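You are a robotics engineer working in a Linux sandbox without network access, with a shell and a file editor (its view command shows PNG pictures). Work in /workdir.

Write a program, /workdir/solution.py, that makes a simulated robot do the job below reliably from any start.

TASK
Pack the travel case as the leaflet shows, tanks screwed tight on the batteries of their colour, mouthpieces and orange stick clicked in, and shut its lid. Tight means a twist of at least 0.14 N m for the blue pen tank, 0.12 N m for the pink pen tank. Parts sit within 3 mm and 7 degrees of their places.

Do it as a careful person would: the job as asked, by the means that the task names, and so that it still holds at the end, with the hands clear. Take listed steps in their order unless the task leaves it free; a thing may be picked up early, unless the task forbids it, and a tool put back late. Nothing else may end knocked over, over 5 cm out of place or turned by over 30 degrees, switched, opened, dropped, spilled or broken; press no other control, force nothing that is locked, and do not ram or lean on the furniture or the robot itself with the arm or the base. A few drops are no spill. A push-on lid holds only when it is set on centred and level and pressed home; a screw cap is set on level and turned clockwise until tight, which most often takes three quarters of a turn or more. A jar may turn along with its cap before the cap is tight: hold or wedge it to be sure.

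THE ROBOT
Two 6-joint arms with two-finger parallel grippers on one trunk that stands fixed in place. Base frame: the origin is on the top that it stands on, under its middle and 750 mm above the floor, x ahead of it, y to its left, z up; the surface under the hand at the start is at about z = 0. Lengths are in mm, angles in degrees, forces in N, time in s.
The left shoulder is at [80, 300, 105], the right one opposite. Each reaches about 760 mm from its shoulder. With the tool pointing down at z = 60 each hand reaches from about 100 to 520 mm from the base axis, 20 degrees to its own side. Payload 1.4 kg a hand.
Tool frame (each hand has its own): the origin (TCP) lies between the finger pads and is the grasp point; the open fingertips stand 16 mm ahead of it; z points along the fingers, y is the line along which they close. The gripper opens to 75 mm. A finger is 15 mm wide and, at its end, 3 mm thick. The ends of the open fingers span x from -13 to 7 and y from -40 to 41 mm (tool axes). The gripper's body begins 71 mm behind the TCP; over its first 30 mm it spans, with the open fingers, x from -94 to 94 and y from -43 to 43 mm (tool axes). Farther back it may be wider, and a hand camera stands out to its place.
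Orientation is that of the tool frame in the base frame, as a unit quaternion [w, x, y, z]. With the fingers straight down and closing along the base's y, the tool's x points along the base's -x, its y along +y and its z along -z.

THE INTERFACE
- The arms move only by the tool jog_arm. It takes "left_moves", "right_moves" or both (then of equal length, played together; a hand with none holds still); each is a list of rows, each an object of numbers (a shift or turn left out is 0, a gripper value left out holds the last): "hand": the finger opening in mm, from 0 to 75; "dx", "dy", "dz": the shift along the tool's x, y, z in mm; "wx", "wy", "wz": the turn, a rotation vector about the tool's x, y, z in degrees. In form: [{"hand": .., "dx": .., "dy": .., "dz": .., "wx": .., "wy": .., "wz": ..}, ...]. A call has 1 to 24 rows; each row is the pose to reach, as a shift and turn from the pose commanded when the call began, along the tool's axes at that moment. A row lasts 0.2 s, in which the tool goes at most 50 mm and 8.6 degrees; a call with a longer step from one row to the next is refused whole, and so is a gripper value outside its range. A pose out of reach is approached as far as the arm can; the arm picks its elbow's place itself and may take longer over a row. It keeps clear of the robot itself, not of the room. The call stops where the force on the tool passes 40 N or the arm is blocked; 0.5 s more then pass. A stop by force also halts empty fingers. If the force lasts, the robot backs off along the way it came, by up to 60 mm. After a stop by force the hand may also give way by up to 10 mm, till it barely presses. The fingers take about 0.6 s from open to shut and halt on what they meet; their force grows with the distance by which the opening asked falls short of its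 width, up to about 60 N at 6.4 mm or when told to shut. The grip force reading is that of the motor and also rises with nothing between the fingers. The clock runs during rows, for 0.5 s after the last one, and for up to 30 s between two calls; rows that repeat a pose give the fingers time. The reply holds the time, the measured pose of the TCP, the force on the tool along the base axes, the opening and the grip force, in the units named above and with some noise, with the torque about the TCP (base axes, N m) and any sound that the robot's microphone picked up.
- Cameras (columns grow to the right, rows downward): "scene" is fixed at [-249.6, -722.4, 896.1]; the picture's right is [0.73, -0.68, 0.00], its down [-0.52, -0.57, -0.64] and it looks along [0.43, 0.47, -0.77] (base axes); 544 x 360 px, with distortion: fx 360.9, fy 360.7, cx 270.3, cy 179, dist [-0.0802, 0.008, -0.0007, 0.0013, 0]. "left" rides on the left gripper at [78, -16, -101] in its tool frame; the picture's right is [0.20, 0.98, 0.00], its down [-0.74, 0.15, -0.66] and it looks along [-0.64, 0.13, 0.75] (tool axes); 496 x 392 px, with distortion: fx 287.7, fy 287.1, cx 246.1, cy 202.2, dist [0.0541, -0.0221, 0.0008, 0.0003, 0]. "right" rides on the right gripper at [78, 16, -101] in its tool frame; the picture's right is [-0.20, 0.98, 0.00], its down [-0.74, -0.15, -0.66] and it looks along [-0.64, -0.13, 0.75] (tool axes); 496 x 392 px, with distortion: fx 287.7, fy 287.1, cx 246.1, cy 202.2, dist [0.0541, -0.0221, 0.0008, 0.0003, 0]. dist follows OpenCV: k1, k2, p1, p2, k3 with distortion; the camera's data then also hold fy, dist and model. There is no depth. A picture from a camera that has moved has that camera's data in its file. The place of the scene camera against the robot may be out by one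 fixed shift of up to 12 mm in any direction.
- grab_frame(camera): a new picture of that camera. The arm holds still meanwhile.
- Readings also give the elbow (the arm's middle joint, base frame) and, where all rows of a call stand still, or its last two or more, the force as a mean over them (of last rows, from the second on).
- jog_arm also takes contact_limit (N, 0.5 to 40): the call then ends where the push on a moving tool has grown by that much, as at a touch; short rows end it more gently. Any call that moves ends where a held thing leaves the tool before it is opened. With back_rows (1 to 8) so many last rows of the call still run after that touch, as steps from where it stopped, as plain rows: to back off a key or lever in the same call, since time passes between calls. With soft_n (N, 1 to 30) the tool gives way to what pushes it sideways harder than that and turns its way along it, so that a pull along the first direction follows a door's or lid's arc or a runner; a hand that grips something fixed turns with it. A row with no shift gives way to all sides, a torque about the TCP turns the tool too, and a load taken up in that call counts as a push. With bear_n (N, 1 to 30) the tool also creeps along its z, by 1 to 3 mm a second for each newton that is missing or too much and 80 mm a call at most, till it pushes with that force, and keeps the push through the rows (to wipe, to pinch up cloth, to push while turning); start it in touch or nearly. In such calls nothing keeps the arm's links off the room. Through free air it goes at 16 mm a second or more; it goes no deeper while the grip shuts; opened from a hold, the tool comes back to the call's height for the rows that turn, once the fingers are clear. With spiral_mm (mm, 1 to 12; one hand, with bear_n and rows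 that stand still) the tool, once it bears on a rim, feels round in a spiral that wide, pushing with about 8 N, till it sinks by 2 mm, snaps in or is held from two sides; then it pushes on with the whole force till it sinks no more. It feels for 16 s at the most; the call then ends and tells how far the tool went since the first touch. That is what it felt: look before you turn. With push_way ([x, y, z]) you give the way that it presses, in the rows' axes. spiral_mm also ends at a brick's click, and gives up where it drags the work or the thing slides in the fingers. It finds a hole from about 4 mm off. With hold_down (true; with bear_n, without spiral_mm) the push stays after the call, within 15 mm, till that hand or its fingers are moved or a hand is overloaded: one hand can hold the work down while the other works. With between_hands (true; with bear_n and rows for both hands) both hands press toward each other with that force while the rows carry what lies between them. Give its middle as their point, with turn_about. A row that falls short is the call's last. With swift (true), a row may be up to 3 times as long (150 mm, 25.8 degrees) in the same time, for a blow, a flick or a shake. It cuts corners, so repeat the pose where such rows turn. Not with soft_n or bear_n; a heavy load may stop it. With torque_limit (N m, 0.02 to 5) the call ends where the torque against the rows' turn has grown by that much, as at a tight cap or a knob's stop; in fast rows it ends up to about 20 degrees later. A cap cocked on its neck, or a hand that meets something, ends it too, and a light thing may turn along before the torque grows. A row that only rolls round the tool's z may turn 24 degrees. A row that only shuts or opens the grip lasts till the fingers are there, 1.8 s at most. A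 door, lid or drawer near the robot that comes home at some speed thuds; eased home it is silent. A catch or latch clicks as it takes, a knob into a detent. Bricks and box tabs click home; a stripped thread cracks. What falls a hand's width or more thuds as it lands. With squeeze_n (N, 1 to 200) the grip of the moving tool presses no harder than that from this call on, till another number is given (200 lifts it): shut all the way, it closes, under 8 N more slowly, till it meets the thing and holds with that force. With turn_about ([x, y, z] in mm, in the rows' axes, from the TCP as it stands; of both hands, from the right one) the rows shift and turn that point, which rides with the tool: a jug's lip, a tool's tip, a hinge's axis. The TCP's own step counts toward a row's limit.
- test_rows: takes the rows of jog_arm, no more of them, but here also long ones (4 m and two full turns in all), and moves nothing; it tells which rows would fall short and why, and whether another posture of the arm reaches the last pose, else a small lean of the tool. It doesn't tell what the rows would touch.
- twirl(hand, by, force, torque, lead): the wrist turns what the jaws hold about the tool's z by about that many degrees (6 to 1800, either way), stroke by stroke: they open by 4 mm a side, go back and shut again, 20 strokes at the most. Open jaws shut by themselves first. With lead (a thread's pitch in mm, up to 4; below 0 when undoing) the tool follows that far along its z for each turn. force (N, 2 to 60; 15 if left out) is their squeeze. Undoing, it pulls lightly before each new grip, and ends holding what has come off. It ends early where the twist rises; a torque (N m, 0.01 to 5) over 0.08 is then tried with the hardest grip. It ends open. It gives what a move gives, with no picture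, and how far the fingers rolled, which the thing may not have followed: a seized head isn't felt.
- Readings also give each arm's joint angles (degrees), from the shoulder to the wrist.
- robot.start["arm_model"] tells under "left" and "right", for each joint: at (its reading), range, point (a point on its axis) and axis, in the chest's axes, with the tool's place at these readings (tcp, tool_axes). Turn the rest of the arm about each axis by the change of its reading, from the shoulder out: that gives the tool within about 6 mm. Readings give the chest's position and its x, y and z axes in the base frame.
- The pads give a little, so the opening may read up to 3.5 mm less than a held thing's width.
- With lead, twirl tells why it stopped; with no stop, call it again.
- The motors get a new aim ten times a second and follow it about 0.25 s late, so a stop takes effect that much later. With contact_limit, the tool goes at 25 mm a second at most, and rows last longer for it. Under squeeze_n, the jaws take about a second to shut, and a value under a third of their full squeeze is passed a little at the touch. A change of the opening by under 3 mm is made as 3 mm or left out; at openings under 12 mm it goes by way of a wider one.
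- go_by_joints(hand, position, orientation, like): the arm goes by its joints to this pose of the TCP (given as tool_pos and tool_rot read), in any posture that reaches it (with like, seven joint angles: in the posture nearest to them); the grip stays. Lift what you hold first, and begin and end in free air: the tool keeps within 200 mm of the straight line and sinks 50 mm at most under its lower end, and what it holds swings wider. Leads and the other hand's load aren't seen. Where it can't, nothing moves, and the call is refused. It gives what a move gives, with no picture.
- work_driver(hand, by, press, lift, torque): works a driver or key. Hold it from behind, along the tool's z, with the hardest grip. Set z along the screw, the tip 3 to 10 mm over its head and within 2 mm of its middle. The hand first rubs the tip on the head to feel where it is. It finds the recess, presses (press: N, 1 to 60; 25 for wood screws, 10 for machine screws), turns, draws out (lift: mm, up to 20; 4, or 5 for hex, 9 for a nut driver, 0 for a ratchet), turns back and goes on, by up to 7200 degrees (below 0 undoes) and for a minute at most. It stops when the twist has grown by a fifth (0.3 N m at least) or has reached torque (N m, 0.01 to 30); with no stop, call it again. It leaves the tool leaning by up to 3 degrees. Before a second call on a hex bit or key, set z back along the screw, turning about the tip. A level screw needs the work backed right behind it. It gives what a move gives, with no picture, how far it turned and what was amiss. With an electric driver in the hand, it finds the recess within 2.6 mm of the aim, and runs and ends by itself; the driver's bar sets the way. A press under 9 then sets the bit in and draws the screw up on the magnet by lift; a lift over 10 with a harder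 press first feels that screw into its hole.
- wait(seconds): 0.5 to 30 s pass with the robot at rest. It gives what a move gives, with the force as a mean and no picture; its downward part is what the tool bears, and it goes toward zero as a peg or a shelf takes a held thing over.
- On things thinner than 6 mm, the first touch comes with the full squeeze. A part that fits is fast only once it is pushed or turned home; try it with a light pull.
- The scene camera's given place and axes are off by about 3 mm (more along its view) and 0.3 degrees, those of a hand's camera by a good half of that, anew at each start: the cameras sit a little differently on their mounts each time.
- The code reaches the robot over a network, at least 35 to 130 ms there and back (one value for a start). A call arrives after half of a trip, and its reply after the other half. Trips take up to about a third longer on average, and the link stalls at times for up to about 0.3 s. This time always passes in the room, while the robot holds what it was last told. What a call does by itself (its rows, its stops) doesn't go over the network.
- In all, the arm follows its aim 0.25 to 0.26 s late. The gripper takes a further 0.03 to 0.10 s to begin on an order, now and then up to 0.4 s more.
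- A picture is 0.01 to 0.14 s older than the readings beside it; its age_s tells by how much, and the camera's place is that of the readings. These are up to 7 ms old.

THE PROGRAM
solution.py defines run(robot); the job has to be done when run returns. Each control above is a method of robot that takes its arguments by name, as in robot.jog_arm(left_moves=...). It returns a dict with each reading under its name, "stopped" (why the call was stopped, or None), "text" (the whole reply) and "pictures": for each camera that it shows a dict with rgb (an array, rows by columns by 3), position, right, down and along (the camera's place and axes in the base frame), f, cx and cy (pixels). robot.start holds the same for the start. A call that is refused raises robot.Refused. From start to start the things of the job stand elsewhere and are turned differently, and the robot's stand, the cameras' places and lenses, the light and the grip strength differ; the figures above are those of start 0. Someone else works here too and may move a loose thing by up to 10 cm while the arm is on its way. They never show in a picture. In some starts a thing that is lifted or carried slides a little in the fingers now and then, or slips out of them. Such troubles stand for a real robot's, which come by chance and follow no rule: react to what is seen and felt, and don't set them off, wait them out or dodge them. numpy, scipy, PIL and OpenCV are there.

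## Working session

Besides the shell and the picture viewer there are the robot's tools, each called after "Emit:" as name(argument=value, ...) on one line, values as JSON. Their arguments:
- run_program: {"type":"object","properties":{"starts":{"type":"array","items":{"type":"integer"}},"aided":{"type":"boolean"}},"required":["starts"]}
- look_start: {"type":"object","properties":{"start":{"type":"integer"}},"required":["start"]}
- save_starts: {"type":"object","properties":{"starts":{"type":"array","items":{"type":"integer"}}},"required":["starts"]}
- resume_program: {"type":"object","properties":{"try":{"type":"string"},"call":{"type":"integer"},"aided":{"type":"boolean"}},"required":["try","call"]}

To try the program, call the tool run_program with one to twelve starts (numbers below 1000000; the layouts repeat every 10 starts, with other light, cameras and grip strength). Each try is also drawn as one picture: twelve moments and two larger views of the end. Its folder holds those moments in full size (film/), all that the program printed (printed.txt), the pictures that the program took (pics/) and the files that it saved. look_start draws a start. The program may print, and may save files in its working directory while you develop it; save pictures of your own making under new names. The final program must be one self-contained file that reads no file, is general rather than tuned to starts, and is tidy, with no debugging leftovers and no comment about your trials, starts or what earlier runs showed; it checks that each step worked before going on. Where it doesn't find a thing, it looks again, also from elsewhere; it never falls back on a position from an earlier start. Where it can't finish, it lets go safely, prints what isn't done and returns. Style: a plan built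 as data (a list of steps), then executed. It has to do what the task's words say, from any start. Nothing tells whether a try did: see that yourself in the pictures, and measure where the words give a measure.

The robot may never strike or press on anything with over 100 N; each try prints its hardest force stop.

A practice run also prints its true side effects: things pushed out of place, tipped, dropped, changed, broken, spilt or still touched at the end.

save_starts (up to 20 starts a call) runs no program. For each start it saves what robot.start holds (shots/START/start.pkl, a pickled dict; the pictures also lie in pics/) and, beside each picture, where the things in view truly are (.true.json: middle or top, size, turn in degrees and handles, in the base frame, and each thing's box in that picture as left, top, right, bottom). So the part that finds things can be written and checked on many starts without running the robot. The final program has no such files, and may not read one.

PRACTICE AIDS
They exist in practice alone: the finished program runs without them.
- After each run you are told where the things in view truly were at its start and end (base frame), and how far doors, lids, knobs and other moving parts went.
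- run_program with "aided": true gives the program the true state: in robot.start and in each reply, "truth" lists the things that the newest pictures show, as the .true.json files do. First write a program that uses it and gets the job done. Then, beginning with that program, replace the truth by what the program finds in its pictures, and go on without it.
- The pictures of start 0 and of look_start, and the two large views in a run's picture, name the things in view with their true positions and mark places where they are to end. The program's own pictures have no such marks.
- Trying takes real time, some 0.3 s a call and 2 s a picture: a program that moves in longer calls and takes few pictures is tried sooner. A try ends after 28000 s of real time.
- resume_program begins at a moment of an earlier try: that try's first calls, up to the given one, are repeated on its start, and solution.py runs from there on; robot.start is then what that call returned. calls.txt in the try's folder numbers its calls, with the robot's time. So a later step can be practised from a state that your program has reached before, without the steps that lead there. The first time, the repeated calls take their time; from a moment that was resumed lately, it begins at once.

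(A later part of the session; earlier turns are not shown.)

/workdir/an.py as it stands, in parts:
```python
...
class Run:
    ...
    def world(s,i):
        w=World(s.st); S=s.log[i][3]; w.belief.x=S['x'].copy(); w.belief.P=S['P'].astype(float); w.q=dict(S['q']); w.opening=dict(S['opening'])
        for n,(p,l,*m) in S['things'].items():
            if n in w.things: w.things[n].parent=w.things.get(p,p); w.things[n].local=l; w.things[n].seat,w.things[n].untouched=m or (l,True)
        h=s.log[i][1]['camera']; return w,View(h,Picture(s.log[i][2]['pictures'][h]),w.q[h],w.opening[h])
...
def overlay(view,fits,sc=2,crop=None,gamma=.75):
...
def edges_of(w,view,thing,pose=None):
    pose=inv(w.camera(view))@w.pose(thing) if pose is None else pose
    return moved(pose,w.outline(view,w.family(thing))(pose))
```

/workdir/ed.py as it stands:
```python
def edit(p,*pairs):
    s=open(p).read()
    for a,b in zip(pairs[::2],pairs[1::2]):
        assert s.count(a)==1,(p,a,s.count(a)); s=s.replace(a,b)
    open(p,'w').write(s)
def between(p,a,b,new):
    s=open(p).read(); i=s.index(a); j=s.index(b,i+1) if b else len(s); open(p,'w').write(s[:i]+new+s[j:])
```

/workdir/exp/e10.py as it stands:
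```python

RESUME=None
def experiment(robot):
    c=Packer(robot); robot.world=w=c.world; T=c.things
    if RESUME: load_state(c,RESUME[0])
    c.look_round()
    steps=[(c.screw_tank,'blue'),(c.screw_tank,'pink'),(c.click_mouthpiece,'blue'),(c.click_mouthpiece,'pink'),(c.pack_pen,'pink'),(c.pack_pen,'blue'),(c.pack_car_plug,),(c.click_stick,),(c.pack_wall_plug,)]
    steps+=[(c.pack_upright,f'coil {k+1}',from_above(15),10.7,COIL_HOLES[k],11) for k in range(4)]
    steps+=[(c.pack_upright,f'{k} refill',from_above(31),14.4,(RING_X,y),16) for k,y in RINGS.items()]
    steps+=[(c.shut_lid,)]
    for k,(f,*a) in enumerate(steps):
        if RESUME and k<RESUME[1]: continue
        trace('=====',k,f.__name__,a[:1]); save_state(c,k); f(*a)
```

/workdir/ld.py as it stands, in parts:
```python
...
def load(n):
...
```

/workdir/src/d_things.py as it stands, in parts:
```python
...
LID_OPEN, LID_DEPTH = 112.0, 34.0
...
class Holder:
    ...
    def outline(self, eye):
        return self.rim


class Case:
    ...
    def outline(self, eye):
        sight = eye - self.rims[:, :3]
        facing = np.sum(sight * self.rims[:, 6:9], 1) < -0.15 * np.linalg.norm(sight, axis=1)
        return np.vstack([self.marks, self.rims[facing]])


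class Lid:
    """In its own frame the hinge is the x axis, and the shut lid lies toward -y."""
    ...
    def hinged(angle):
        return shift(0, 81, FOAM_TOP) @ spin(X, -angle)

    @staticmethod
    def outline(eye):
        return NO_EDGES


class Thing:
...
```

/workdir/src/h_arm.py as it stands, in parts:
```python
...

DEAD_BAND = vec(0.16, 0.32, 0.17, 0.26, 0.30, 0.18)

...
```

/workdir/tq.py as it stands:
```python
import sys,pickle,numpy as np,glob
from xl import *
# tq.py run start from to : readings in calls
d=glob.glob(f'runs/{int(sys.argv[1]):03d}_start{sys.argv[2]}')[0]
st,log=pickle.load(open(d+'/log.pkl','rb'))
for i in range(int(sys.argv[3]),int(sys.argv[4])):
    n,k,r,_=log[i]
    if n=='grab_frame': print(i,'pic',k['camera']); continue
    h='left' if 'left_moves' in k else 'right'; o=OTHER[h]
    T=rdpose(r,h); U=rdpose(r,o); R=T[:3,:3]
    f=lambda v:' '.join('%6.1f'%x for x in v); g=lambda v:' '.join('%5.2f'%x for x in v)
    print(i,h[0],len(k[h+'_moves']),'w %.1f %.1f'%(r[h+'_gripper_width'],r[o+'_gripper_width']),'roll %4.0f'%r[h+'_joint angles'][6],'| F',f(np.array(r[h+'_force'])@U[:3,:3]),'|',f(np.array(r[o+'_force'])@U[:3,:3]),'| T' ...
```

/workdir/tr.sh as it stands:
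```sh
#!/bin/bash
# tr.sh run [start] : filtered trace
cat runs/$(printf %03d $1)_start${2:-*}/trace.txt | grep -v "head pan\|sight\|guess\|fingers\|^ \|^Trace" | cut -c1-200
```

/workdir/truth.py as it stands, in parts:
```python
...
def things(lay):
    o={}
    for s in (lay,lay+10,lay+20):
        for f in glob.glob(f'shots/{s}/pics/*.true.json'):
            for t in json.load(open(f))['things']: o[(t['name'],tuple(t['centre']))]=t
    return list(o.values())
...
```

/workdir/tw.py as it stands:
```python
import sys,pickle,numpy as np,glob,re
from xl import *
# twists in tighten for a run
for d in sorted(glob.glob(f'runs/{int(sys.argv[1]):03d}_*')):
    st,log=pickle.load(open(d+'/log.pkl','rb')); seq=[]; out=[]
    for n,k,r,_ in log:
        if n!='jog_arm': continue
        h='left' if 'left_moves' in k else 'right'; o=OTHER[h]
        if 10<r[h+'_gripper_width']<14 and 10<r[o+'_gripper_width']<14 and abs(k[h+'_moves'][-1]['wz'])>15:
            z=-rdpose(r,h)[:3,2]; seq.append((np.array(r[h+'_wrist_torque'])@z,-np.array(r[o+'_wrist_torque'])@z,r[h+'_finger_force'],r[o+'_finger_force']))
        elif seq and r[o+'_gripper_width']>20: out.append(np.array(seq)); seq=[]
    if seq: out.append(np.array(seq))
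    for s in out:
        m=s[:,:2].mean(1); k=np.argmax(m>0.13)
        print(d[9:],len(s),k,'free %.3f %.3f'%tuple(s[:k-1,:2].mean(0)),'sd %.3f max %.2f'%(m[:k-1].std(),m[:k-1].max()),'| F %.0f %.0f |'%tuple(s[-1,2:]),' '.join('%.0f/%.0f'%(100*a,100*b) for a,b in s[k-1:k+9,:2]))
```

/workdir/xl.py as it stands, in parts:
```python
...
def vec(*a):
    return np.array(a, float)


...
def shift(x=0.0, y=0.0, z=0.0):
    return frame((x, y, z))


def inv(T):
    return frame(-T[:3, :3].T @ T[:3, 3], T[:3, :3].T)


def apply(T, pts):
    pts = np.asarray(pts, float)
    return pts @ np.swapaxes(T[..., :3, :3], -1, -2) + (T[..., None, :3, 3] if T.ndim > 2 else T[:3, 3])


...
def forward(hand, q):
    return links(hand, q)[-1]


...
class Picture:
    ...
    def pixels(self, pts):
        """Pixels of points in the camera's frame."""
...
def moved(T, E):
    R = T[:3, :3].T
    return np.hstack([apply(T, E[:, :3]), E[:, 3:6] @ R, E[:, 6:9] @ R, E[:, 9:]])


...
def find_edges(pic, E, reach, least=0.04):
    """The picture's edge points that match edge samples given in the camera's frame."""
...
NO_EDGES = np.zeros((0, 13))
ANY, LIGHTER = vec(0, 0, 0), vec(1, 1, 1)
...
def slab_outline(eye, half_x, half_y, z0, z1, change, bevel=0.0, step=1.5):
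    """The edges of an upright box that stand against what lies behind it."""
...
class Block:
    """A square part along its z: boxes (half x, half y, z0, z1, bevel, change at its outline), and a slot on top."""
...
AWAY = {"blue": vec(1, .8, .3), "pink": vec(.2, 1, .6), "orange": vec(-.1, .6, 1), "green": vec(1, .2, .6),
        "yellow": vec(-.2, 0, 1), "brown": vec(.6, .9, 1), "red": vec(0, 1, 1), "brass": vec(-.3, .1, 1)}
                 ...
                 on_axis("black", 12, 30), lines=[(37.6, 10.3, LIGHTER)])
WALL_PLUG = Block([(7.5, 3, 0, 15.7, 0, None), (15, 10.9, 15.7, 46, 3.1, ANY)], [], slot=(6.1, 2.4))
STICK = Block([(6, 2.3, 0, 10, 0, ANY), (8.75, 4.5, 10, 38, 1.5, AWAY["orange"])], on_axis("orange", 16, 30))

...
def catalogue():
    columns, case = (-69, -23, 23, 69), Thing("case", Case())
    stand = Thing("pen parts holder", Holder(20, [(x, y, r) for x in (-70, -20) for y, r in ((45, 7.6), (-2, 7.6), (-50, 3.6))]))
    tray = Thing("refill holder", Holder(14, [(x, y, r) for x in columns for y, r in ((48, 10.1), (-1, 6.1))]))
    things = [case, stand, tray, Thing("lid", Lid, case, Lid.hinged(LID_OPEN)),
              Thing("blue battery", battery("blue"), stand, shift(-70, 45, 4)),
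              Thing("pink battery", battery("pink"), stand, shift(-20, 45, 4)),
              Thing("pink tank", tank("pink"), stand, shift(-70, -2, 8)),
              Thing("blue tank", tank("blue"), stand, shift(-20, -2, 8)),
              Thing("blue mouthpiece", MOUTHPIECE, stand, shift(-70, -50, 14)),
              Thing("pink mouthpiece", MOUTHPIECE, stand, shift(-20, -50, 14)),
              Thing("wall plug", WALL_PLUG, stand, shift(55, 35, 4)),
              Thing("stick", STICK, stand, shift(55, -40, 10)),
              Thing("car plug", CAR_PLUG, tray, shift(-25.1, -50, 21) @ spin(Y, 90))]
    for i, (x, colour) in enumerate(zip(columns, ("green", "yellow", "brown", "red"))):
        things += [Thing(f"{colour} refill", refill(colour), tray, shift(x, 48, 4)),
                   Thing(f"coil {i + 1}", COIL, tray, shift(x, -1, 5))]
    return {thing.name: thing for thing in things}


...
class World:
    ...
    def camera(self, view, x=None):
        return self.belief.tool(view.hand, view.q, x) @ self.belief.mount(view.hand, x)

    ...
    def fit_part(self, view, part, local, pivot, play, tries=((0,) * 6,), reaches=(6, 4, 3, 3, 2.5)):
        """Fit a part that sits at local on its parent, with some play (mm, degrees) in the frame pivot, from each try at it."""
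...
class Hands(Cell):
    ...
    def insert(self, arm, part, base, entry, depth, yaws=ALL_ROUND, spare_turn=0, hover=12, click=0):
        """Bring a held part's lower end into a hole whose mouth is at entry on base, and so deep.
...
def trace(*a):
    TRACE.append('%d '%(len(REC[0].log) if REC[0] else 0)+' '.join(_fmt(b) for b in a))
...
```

View /tmp/m.png

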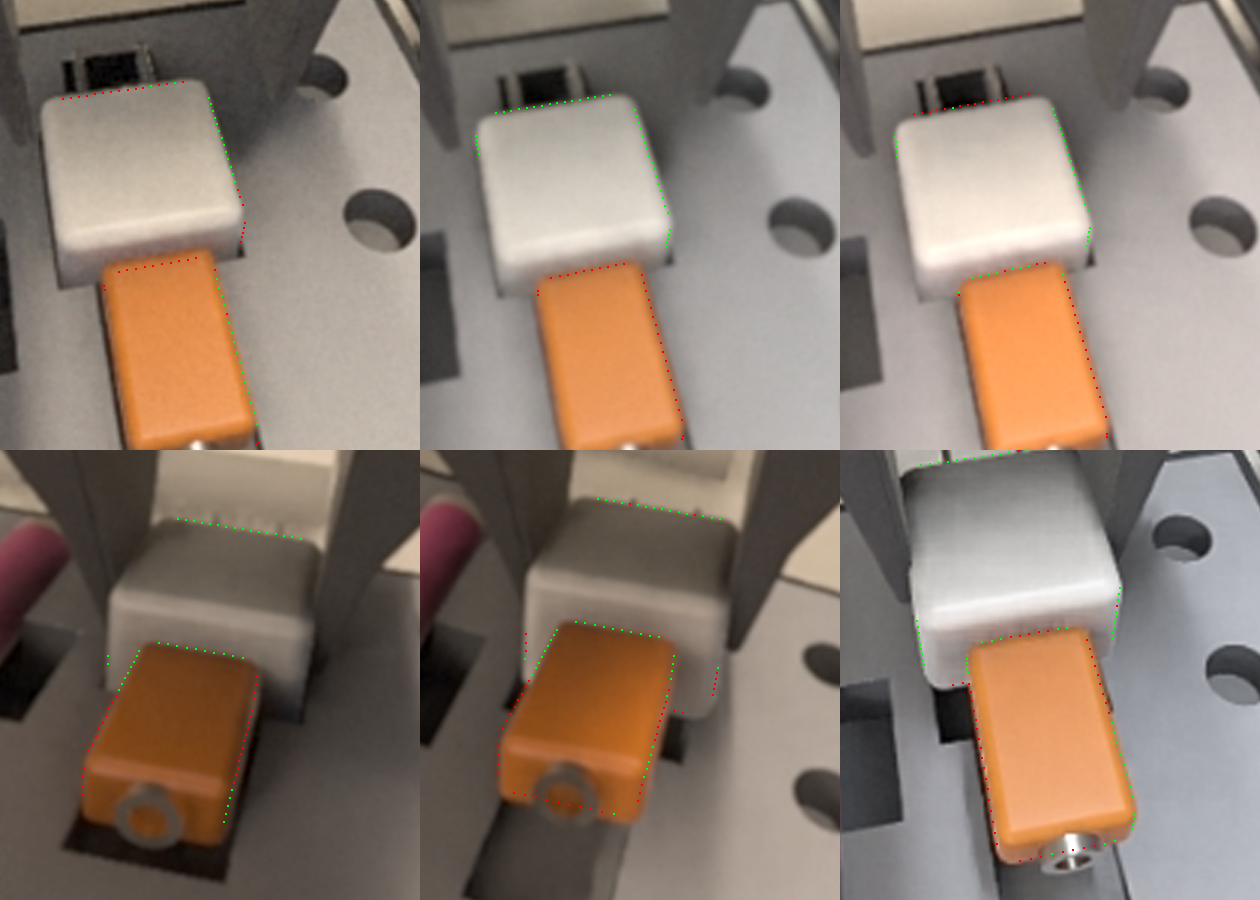

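```bash
cd /workdir && cat > dims2.py <<'E'
from an import *
import xl
views=[]
for s in (20,21,23,24,25,29):
    R=Run(26,s); tr=open(R.d+'/trace.txt').read().split('\n')
    def at(key,k=0):
        return [int(l.split()[0])-1 for l in tr if key in l]
    for i in at(' part stick')[:2]: views.append(('stick',*R.world(i),'stand'))
    for i in at(' part wall plug')[:1]: views.append(('wall plug',*R.world(i),'stand'))
    a=at('===== 8')[0]; b=at('===== 9')[0]
    for i in [i for i in at(' lies') if a<i<=b]: views.append(('wall plug',*R.world(i),'lie'))
    for i in [i for i in at(' offered') if a<i<=b][:2]: views.append(('wall plug',*R.world(i),'off'))
    for i in [i for i in at(' load wall plug') if a<i<=b][1:3]: views.append(('wall plug',*R.world(i),'load'))
def score(p,show=False):
    plug=Block([(7.5,3,0,p[7],0,None),(p[5],p[6],p[7],p[8],p[9],ANY)],[],slot=(6.1,2.4))
    stick=Block([(6,2.3,0,p[2],0,ANY),(p[0],p[1],p[2],p[3],p[4],AWAY['orange'])],[])
    tot=0; out={}
    for name,w,v,kind in views:
        w.things['wall plug'].shape=plug; w.things['stick'].shape=stick; part=w.things[name]
        if name=='wall plug' and kind!='stand': w.things['stick'].local=shift(z=p[10])
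        play={'stand':(.4,.4,.15,.8,.8,.8),'lie':(.3,.4,.6,.5,.5,.4),'off':(2,2,2,1,1,1),'load':(.7,.5,.7,1,1,1)}[kind]
        f=w.fit_part(v,part,part.seat,part.seat@shift(z=30 if kind!='stand' else 8),play,reaches=(6,4,3,2.5))
        pose=inv(w.camera(v))@w.pose(part.parent)@f.local; E=edges_of(w,v,part,pose); t,n,wt=find_edges(v.pic,E,3)
        m=np.sum((t-v.pic.pixels(E[:,:3]))*n,1); g=np.mean((wt>0)/(1+(m/.7)**2))-0.01*np.sum((f.miss/play)**2); tot+=g
        out.setdefault(kind,[]).append(np.r_[g,f.miss])
    if show:
        for k,o in out.items(): print(k,np.mean(o,0),np.std(o,0))
    return tot/len(views)
p=np.array([8.75,4.5,10,38,1.5,15,10.9,15.7,46,3.1,36.9]); best=score(p,True); print(best,len(views))
for step in (.6,.3,.3,.15):
    for k in range(len(p)):
        for d in (step,-step):
            while True:
                q=p.copy(); q[k]+=d; s=score(q)
                if s>best+1e-4: p,best=q,s
                else: break
    print(step,best,p,flush=True)
score(p,True)
E
time python3 dims2.py
```

```text
stand [ 0.62  0.13  0.3   0.02 -0.27 -0.07 -0.09] [0.09 0.35 0.54 0.02 0.54 0.38 0.44]
lie [ 0.61 -0.06  0.11 -0.08  0.29 -0.72  0.02] [0.03 0.24 0.18 0.37 0.2  0.17 0.06]
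off [ 0.64  0.26  1.53 -0.77  1.14 -1.25 -0.68] [0.04 0.76 1.21 1.04 0.47 0.42 0.47]
load [ 0.52 -0.21 -0.66 -0.32  1.14  0.1  -0.39] [0.08 0.52 0.43 0.48 0.71 0.47 0.38]
0.5995516441877717 48
0.6 0.6170013413566171 [ 8.75  5.7   8.2  38.    1.5  15.   10.9  15.7  44.8   3.1  36.9 ]
0.3 0.6558388480278512 [ 8.75  4.8   8.5  38.    1.2  15.   10.9  15.7  44.8   3.4  36.9 ]
0.3 0.6609738285987804 [ 8.75  4.8   8.5  38.    1.2  15.   11.2  15.4  44.8   3.7  36.9 ]
0.15 0.6668007573252773 [ 8.9   4.65  8.5  38.    1.2  15.   11.2  15.4  44.8   3.7  36.9 ]
stand [ 0.67 -0.    0.22 -0.   -0.35  0.04  0.29] [0.09 0.24 0.72 0.02 0.42 0.34 0.36]
lie [ 0.8  -0.05  0.03  0.33  0.05 -0.46 -0.01] [0.04 0.21 0.1  0.41 0.05 0.19 0.03]
off [ 0.68  0.22  0.58  0.3   0.24 -0.92  0.07] [0.07 0.76 1.35 0.97 0.23 0.34 0.29]
load [ 0.58 -0.52 -0.3  -0.21  0.23  0.65 -0.38] [0.1  0.31 0.41 0.5  0.35 0.45 0.52]
real	8m6.739s
user	8m0.390s
sys	0m0.801s
```

```bash
cd /workdir && python3 - <<'E'
from ed import *
edit('src/d_things.py','WALL_PLUG = Block([(7.5, 3, 0, 15.7, 0, None), (15, 10.9, 15.7, 46, 3.1, ANY)], [], slot=(6.1, 2.4))','WALL_PLUG = Block([(7.5, 3, 0, 15.4, 0, None), (15, 11.1, 15.4, 44.8, 3.7, ANY)], [], slot=(6.1, 2.4))',
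'STICK = Block([(6, 2.3, 0, 10, 0, ANY), (8.75, 4.5, 10, 38, 1.5,','STICK = Block([(6, 2.3, 0, 8.5, 0, ANY), (8.9, 4.7, 8.5, 38, 1.2,')
E
./mk.sh exp/e10.py; cat > /tmp/db.py <<'E'
import sys; sys.path.insert(0,'/workdir')
from xl import *
import glob
rows=[]
for d in sorted(glob.glob('/workdir/runs/026_*')):
    M=pickle.load(open(d+'/moves.pkl','rb'))
    for c,h,n,free,q0,g,q1,doubt in M:
        if free and doubt<0.6: rows.append((n,g-q0,q1-g,np.linalg.norm((forward(h,q1)-forward(h,g))[:3,3]),(forward(h,q1)-forward(h,g))[:3,3],np.linalg.norm((forward(h,q0)-forward(h,g))[:3,3])))
n=np.array([r[0] for r in rows]); S=np.array([r[1] for r in rows]); E=np.array([r[2] for r in rows]); D=np.array([r[4] for r in rows]); L=np.array([r[5] for r in rows])
print(len(n),(n==1).sum())
bins=[0,.05,.1,.2,.4,.8,2,5,100]
for j in range(6):
    print(j,' | '.join('%4d %5.2f %.2f'%(m.sum(),np.mean(E[m,j]*np.sign(S[m,j])),np.std(E[m,j]*np.sign(S[m,j]))) for a,b in zip(bins,bins[1:]) for m in [(abs(S[:,j])>=a)&(abs(S[:,j])<b)&(n<=6)] if m.sum()>3))
for a,b in ((0,1),(1,2),(2,4),(4,12),(12,40)):
    m=(L>=a)&(L<b); print(a,b,m.sum(),D[m].std(0))
E
python3 /tmp/db.py; grep -h "ready" runs/026_start*/trace.txt | awk '{gsub(/[\[\]]/,""); print $3}' | sort -n | awk '{a[NR]=$1} END{print NR,a[int(NR*.5)],a[int(NR*.8)],a[int(NR*.9)],a[int(NR*.97)]}'; grep -h " load " runs/026_start2[013459]/trace.txt | python3 -c "
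import sys,re,numpy as np,collections
D=collections.defaultdict(list)
for l in sys.stdin:
    m=re.match(r'\d+ load (.*?) (\d\.\d+) (\d+)',l); D[re.sub(r'(blue|pink|brown|green|yellow|red) | \d','',m[1])].append((float(m[2]),int(m[3])))
for k,v in D.items(): v=np.array(v); print(k,len(v),np.percentile(v[:,0],[0,10,50]),np.percentile(v[:,1],[0,50]))
"; grep -h " lies " runs/026_start2[013459]/trace.txt | head -12; grep "out of reach" runs/026_start25/trace.txt
```

```text
1366 805
0  379  0.00 0.12 |  295 -0.00 0.12 |  279 -0.05 0.14 |  179 -0.06 0.19 |   41 -0.14 0.22 |   12  0.06 0.21 |   65  0.05 0.16 |   16 -0.04 0.19
1  151 -0.02 0.11 |  170 -0.03 0.12 |  313 -0.06 0.13 |  243 -0.05 0.19 |  102  0.02 0.22 |  224  0.04 0.24 |   25  0.09 0.26 |   38  0.04 0.31
2   80 -0.01 0.08 |   84 -0.07 0.09 |  184 -0.10 0.14 |  325 -0.15 0.17 |  126 -0.19 0.26 |   59 -0.06 0.29 |  303 -0.08 0.25 |  105 -0.16 0.31
3  145 -0.01 0.11 |  166 -0.03 0.11 |  213 -0.06 0.14 |  190 -0.10 0.17 |   80 -0.09 0.24 |   45 -0.07 0.25 |  141 -0.04 0.21 |  286 -0.08 0.29
4  948 -0.00 0.08 |   60 -0.02 0.14 |   63  0.03 0.16 |   63 -0.02 0.16 |   42  0.01 0.23 |   56  0.04 0.20 |   28  0.00 0.23 |    6  0.13 0.17
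5  387 -0.00 0.14 |  293 -0.02 0.12 |  250 -0.06 0.14 |  178 -0.10 0.19 |   59 -0.12 0.23 |   28 -0.05 0.28 |   36  0.02 0.21 |   35 -0.07 0.37
0 1 292 [0.44 0.53 0.5 ]
1 2 419 [0.58 0.63 0.67]
2 4 106 [0.66 0.71 1.07]
4 12 144 [0.66 0.61 0.96]
12 40 360 [0.64 0.68 1.04]
170 0.36 0.53 0.78 1.07
tank 24 [0.87 0.91 0.96] [48. 52.]
battery 187 [0.3   0.676 0.84 ] [ 46. 121.]
mouthpiece 24 [0.67  0.696 0.74 ] [ 8. 10.]
car plug 24 [0.81  0.853 0.945] [34. 48.]
stick 12 [0.83  0.832 0.92 ] [15.  18.5]
wall plug 36 [0.48 0.58 0.74] [33.  64.5]
coil 48 [0.69  0.824 0.92 ] [16. 23.]
refill 48 [0.73 0.83 0.9 ] [47. 59.]
426 lies 0.85 76 [[1.42 -0.87 0.12] [1.41 -0.29 1.24]]
474 lies 0.84 92 [[0.02 -0.32 0.05] [-0.01 -0.86 2.88]]
503 lies 0.90 63 [[-0.41 -2.07 0.31] [-0.46 -0.42 -1.13]]
631 lies 0.91 60 [[-1.85 0.92 -3.77] [-1.96 0.60 0.22]]
418 lies 0.90 95 [[1.21 0.44 0.17] [1.18 -0.55 2.40]]
465 lies 0.86 91 [[0.20 -0.39 0.23] [0.18 -0.82 2.80]]
491 lies 0.83 62 [[-0.40 -1.36 0.16] [-0.40 -0.86 -0.18]]
570 lies 0.95 70 [[-0.64 0.32 -2.85] [-0.78 0.48 1.71]]
409 lies 0.69 77 [[0.06 -0.50 0.52] [0.04 -0.72 2.75]]
455 lies 0.89 103 [[0.47 -0.65 0.17] [0.46 0.04 1.35]]
483 lies 0.80 59 [[-0.33 -1.49 1.06] [-0.34 -0.94 0.16]]
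556 lies 0.88 61 [[-0.87 -0.61 -2.47] [-0.94 0.57 0.61]]
762    ! jog_arm [[right hand out of reach, approached as far as the arm can row 2 (row 2: the arm would meet the robot's body; short by 6.0 mm and 0.0 degrees)]]
```

```bash
cd /workdir && python3 - <<'E'
from ed import *
edit('src/h_arm.py','vec(0.16, 0.32, 0.17, 0.26, 0.30, 0.18)','vec(0.21, 0.32, 0.29, 0.33, 0.29, 0.25)')
edit('src/d_things.py','''    def outline(eye):
        return NO_EDGES
''','''    def outline(eye):
        middle = shift(y=-80.5)
        return moved(middle, slab_outline(apply(inv(middle), eye), 112.5, 80.5, 0, LID_DEPTH, LIGHTER, 0.5, 5))
''')
E
./mk.sh exp/e10.py; grep -h " grip \| taken" runs/026_start*/trace.txt | sed 's/\[.*//' | cut -d' ' -f2- | sed -E 's/(blue|pink|brown|green|yellow|red) //; s/coil ./coil/' | sort | uniq -c | awk '{printf "%s; ",$0}' | tr -s ' '; echo; grep -h " lean " runs/026_start*/trace.txt | awk '{printf "%s ",$3}'; echo; for s in 20 23; do ./tr.sh 26 $s | grep -B1 "=====" | grep sunk | cut -d']' -f1 | cut -d'[' -f2 | tr '\n' ';'; echo; done
cat > /tmp/v.py <<'E'
import sys; sys.path.insert(0,'/workdir')
from an import *
ims=[]
for s in (20,21,23,24,25,29):
    R=Run(26,s)
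    for i in (R.pics[-1],):
        w,v=R.world(i); lid=w.things['lid']; out=[]
        for a in (0,3,6,12,30,50,70,90,112):
            f=w.fit_part(v,lid,Lid.hinged(a),Lid.hinged(a),(1,1,1,1,.5,.5),reaches=(5,3,2)); out.append('%d: %.2f %d %.1f'%(a,f.share,f.count,f.miss[3]))
        print(s,' | '.join(out))
        ims.append(overlay(v,[edges_of(w,v,lid)],1)[::-1,::-1])
cv2.imwrite('/tmp/m.png',np.vstack([np.hstack(ims[:3])])[...,::-1])
E
python3 /tmp/v.py
```

```text
 2 grip battery 12.60 ; 2 grip battery 12.70 ; 3 grip battery 12.80 ; 7 grip battery 12.90 ; 1 grip car plug 19.30 ; 3 grip car plug 19.40 ; 1 grip car plug 19.50 ; 2 grip car plug 19.60 ; 9 grip coil 9.60 ; 11 grip coil 9.80 ; 4 grip coil 9.90 ; 4 grip mouthpiece 7.80 ; 5 grip mouthpiece 7.90 ; 1 grip mouthpiece 8.00 ; 2 grip mouthpiece 8.10 ; 2 grip mouthpiece 8.20 ; 14 grip refill 13.20 ; 3 grip refill 13.30 ; 6 grip refill 13.40 ; 1 grip refill 17.70 ; 2 grip stick 9.00 ; 1 grip stick 9.10 ; 4 grip stick 9.20 ; 1 grip tank 12.60 ; 2 grip tank 12.70 ; 5 grip tank 12.80 ; 10 grip tank 12.90 ; 6 taken 12.50 ; 17 taken 12.60 ; 4 taken 12.70 ; 5 taken 12.80 ; 2 taken 29.00 ; 2 taken 29.10 ; 2 taken 29.20 ; 1 taken 29.40 ; 
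0 0 0 0 0 0 0 -10 0 0 0 0 0 0 0 8 16 24 0 -10 0 
1.47 -0.48 -17.12;1.18 0.41 -16.06;0.10 3.12 -5.97;-0.04 0.32 -6.17;-0.45 -0.91 -11.35;-0.35 1.09 -11.35;0.18 -0.17 -11.18;-0.04 -0.04 -9.71;1.81 0.69 -15.92;0.27 1.30 -16.46;-0.21 0.08 -16.27;1.07 -0.52 -16.05;
1.45 1.08 -16.16;0.25 -0.23 -15.25;-0.66 1.06 -5.87;0.88 1.86 -5.43;-0.78 0.81 -11.71;-0.78 0.33 -11.23;-0.48 1.08 -10.98;0.51 0.79 -11.00;0.58 -0.21 -16.06;0.49 0.27 -16.20;1.14 0.61 -16.08;0.51 0.75 -16.25;
20 0: 1.00 106 -0.0 | 3: 0.97 107 2.7 | 6: 0.51 64 0.7 | 12: 0.50 58 -0.9 | 30: 0.25 25 -0.0 | 50: 0.19 15 -0.0 | 70: 0.02 1 -0.4 | 90: 0.11 5 0.5 | 112: 0.07 6 -0.7
21 0: 0.99 103 1.0 | 3: 0.82 99 3.5 | 6: 0.52 67 2.5 | 12: 0.48 59 -0.0 | 30: 0.37 37 0.7 | 50: 0.02 2 0.1 | 70: 0.01 1 0.1 | 90: 0.08 8 -0.1 | 112: 0.01 1 -0.2
23 0: 0.92 78 1.1 | 3: 0.91 91 3.5 | 6: 0.53 56 0.4 | 12: 0.43 42 -0.0 | 30: 0.45 39 -0.1 | 50: 0.28 24 0.0 | 70: 0.07 6 0.1 | 90: 0.06 5 0.2 | 112: 0.12 8 -1.1
24 0: 1.00 92 0.4 | 3: 1.00 110 2.9 | 6: 0.54 60 0.0 | 12: 0.56 60 -0.6 | 30: 0.52 49 1.3 | 50: 0.23 21 0.0 | 70: 0.00 0 0.0 | 90: 0.04 4 0.2 | 112: 0.03 2 -0.1
25 0: 1.00 89 0.3 | 3: 1.00 89 3.1 | 6: 1.00 89 5.8 | 12: 0.12 10 0.0 | 30: 0.27 20 0.4 | 50: 0.05 3 0.1 | 70: 0.00 0 0.0 | 90: 0.05 4 0.2 | 112: 0.03 2 -0.6
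29 0: 0.90 89 0.3 | 3: 0.88 85 0.4 | 6: 0.88 84 2.2 | 12: 0.36 33 0.4 | 30: 0.17 16 -0.1 | 50: 0.02 1 -0.0 | 70: 0.15 6 0.2 | 90: 0.19 5 0.0 | 112: 0.17 4 0.0
```

```bash
cd /workdir && grep -l "refill 17.70" runs/026*/trace.txt; f=$(grep -l "refill 17.70" runs/026*/trace.txt); grep -B8 -A10 "refill 17.70" $f | cut -c1-170
```

```text
runs/026_start20/trace.txt
803 sunk [0.32 1.03 -5.67] [-0.30 0.30 1.20]
804 sunk [0.27 1.30 -16.46] [-0.10 1.00 2.40]
809 ===== 15 pack_upright [yellow refill]
811 sight refill holder 0.91 213 1.56 [196.12 -487.14 273.57]
811 part yellow refill 0.77 44 [0.22 0.26 0.01 0.22 0.34 0.00]
813 sight refill holder 0.98 171 1.32 [196.15 -487.04 273.62]
813 part yellow refill 0.73 43 [0.17 0.17 0.01 0.18 0.37 0.00]
816 sight refill holder 0.99 161 1.09 [196.01 -487.03 273.61]
816 grip yellow refill 17.70 [0.02 -0.00 44.33] [0.09 0.00 -57.30]
818 load yellow refill 0.96 65 [-0.99 -0.08 -0.82 1.01 0.52 0.00] [-0.65 -0.68 43.50] [-0.43 1.01 -57.29]
820 sight case 0.99 190 1.26 [219.97 -235.01 274.82]
820 load yellow refill 0.83 57 [-1.06 -0.08 -0.69 1.02 0.58 0.00] [-0.69 -0.69 43.62] [-0.49 1.02 -57.29]
822 sight case 1.00 189 2.31 [219.91 -235.05 274.81]
823 ready [0.04 0.14]
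824 sunk [0.08 0.50 -5.89] [-0.10 -0.20 0.80]
824 sunk [0.08 0.50 -5.89] [-0.10 -0.20 0.80]
825 sunk [-0.21 0.08 -16.27] [-0.20 -0.50 4.20]
830 ===== 16 pack_upright [red refill]
832 sight refill holder 0.96 192 1.44 [195.84 -487.25 273.66]
```

```bash
cd /workdir && cp -r src src_v26 && grep -n "^def \|^[A-Z_, ]* = " src/a_kin.py | cut -c1-150; head -12 src/a_kin.py; sed -n '/^def pointing/,$p' src/a_kin.py; sed -n '/^def blend/,/^$/p' src/a_kin.py; python3 -c "import pyflakes" 
```

```text
11:X, Y, Z = np.eye(3)
14:def vec(*a):
18:def unit(v):
22:def turn(w):
27:def turn_of(R):
32:def frame(p=(0, 0, 0), R=None):
33:    T = np.eye(4)
40:def spin(axis, deg):
44:    T = np.zeros(np.shape(a) + (4, 4))
51:def shift(x=0.0, y=0.0, z=0.0):
55:def inv(T):
59:def apply(T, pts):
64:def twist(v):
68:def twist_of(T):
72:def blend(A, B, f):
76:def wrap(deg):
80:def yaw_of(T):
84:def pointing(p, yaw=0.0, pitch=0.0, roll=0.0):
91:SIDE = {"left": 1.0, "right": -1.0}
92:OTHER = {"left": "right", "right": "left"}
93:JOINT_REACH = vec(5, 6, 6, 4, 3, 2)
94:JOINT_LOW = vec(-148, -88, 2, -88, 2, -118)
95:JOINT_HIGH = vec(173, 118, 175, 88, 178, 118)
96:UPPER_ARM, FOREARM, WRIST = 264.0, (-60.0, 245.0), 74.0
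97:HAND = vec(44.0, 0.0, 166.0)
98:MOUNT = {hand: shift(77.7, -16.1 * s, -100.7) @ spin(Z, 168.3 * s) @ spin(Y, 41.03) @ spin(Z, -90) for hand, s in SIDE.items()}
99:LINK_WEIGHTS = ((1, 13, (0, 0, 132)), (2, 10, (-50, 0, 120)), (3, 4.5, (-20, 0, 60)), (4, 4, (0, 0, 10)), (5, 7, (0, 0, 70)))
102:def links(hand, q):
118:def forward(hand, q):
122:def weight_torques(hand, q):
135:def inverse(hand, T):
140:    R = turn(-Z * heading) @ T[:3, :3]
157:def joint_room(q):
import itertools
import math

import cv2
import numpy as np
from scipy.spatial import ConvexHull
from scipy.spatial.transform import Rotation

# ---------------------------------------------------------------- geometry

X, Y, Z = np.eye(3)

def pointing(p, yaw=0.0, pitch=0.0, roll=0.0):
    """Tool pose: fingers down, leaned forward by pitch, headed by yaw, rolled about themselves."""
    return frame(p) @ spin(Z, yaw) @ spin(Y, 180 - pitch) @ spin(Z, roll)


# ---------------------------------------------------------------- arm model

SIDE = {"left": 1.0, "right": -1.0}
OTHER = {"left": "right", "right": "left"}
JOINT_REACH = vec(5, 6, 6, 4, 3, 2)
JOINT_LOW = vec(-148, -88, 2, -88, 2, -118)
JOINT_HIGH = vec(173, 118, 175, 88, 178, 118)
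UPPER_ARM, FOREARM, WRIST = 264.0, (-60.0, 245.0), 74.0
HAND = vec(44.0, 0.0, 166.0)
MOUNT = {hand: shift(77.7, -16.1 * s, -100.7) @ spin(Z, 168.3 * s) @ spin(Y, 41.03) @ spin(Z, -90) for hand, s in SIDE.items()}
LINK_WEIGHTS = ((1, 13, (0, 0, 132)), (2, 10, (-50, 0, 120)), (3, 4.5, (-20, 0, 60)), (4, 4, (0, 0, 10)), (5, 7, (0, 0, 70)))


def links(hand, q):
    """Frames of the six links and, last, of the tool."""
    s, q = SIDE[hand], np.transpose(q)
    steps = [shift(60, 300 * s, 105) @ spin(Z, -s * q[0]),
             shift(20) @ spin(Y, q[1]),
             shift(z=UPPER_ARM) @ spin(Y, q[2]),
             shift(FOREARM[0], 0, FOREARM[1]) @ spin(Y, q[3]),
             shift(z=WRIST) @ spin(X, -s * (q[4] - 90)),
             spin(Z, -s * q[5]),
             frame(HAND)]
    out = [steps[0]]
    for step in steps[1:]:
        out.append(out[-1] @ step)
    return out


def forward(hand, q):
    return links(hand, q)[-1]


def weight_torques(hand, q):
    """What the arm's own weight asks of each joint, roughly, in N m."""
    s, L = SIDE[hand], links(hand, q)
    axes = [-s * L[0][..., :3, 2], L[1][..., :3, 1], L[2][..., :3, 1], L[3][..., :3, 1], -s * L[4][..., :3, 0], -s * L[5][..., :3, 2]]
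    torques = np.zeros(np.shape(q))
    for k, weight, centre in LINK_WEIGHTS:
        at = (L[k] @ np.r_[centre, 1])[..., :3]
        for j in range(1, k + 1):
            arm = at - L[j][..., :3, 3]
            torques[..., j] += weight * (axes[j][..., 1] * arm[..., 0] - axes[j][..., 0] * arm[..., 1]) / 1000
    return torques


def inverse(hand, T):
    """Joint angles for a tool pose, or None if it is too far; the joints' ranges aren't applied."""
    s = SIDE[hand]
    w = apply(T, -HAND) - vec(60, 300 * s, 105)
    heading = math.degrees(math.atan2(w[1], w[0]))
    R = turn(-Z * heading) @ T[:3, :3]
    lean = math.degrees(math.atan2(R[0, 2], R[2, 2]))
    lean = (lean + 45) % 360 - 45
    side = math.degrees(math.asin(np.clip(-R[1, 2], -1, 1)))
    roll = math.degrees(math.atan2(R[1, 0], R[1, 1]))
    r = math.hypot(w[0], w[1]) - 20 - WRIST * math.sin(math.radians(lean))
    h = w[2] - WRIST * math.cos(math.radians(lean))
    fore = math.hypot(*FOREARM)
    c = (r * r + h * h - UPPER_ARM ** 2 - fore ** 2) / (2 * UPPER_ARM * fore)
    if abs(c) > 1:
        return None
    bend = math.acos(c)
    q2 = math.degrees(math.atan2(r, h) - math.atan2(fore * math.sin(bend), UPPER_ARM + fore * math.cos(bend)))
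    q3 = math.degrees(bend - math.atan2(*FOREARM))
    return vec(-s * heading, q2, q3, lean - q2 - q3, 90 - s * side, -s * roll)


def joint_room(q):
    """Degrees left to the nearest joint stop."""
    return -999.0 if q is None else float(min((q - JOINT_LOW).min(), (JOINT_HIGH - q).min()))
def blend(A, B, f):
    return A @ twist(twist_of(inv(A) @ B) * f)
Traceback (most recent call last):
  File "<string>", line 1, in <module>
    import pyflakes
ModuleNotFoundError: No module named 'pyflakes'
```

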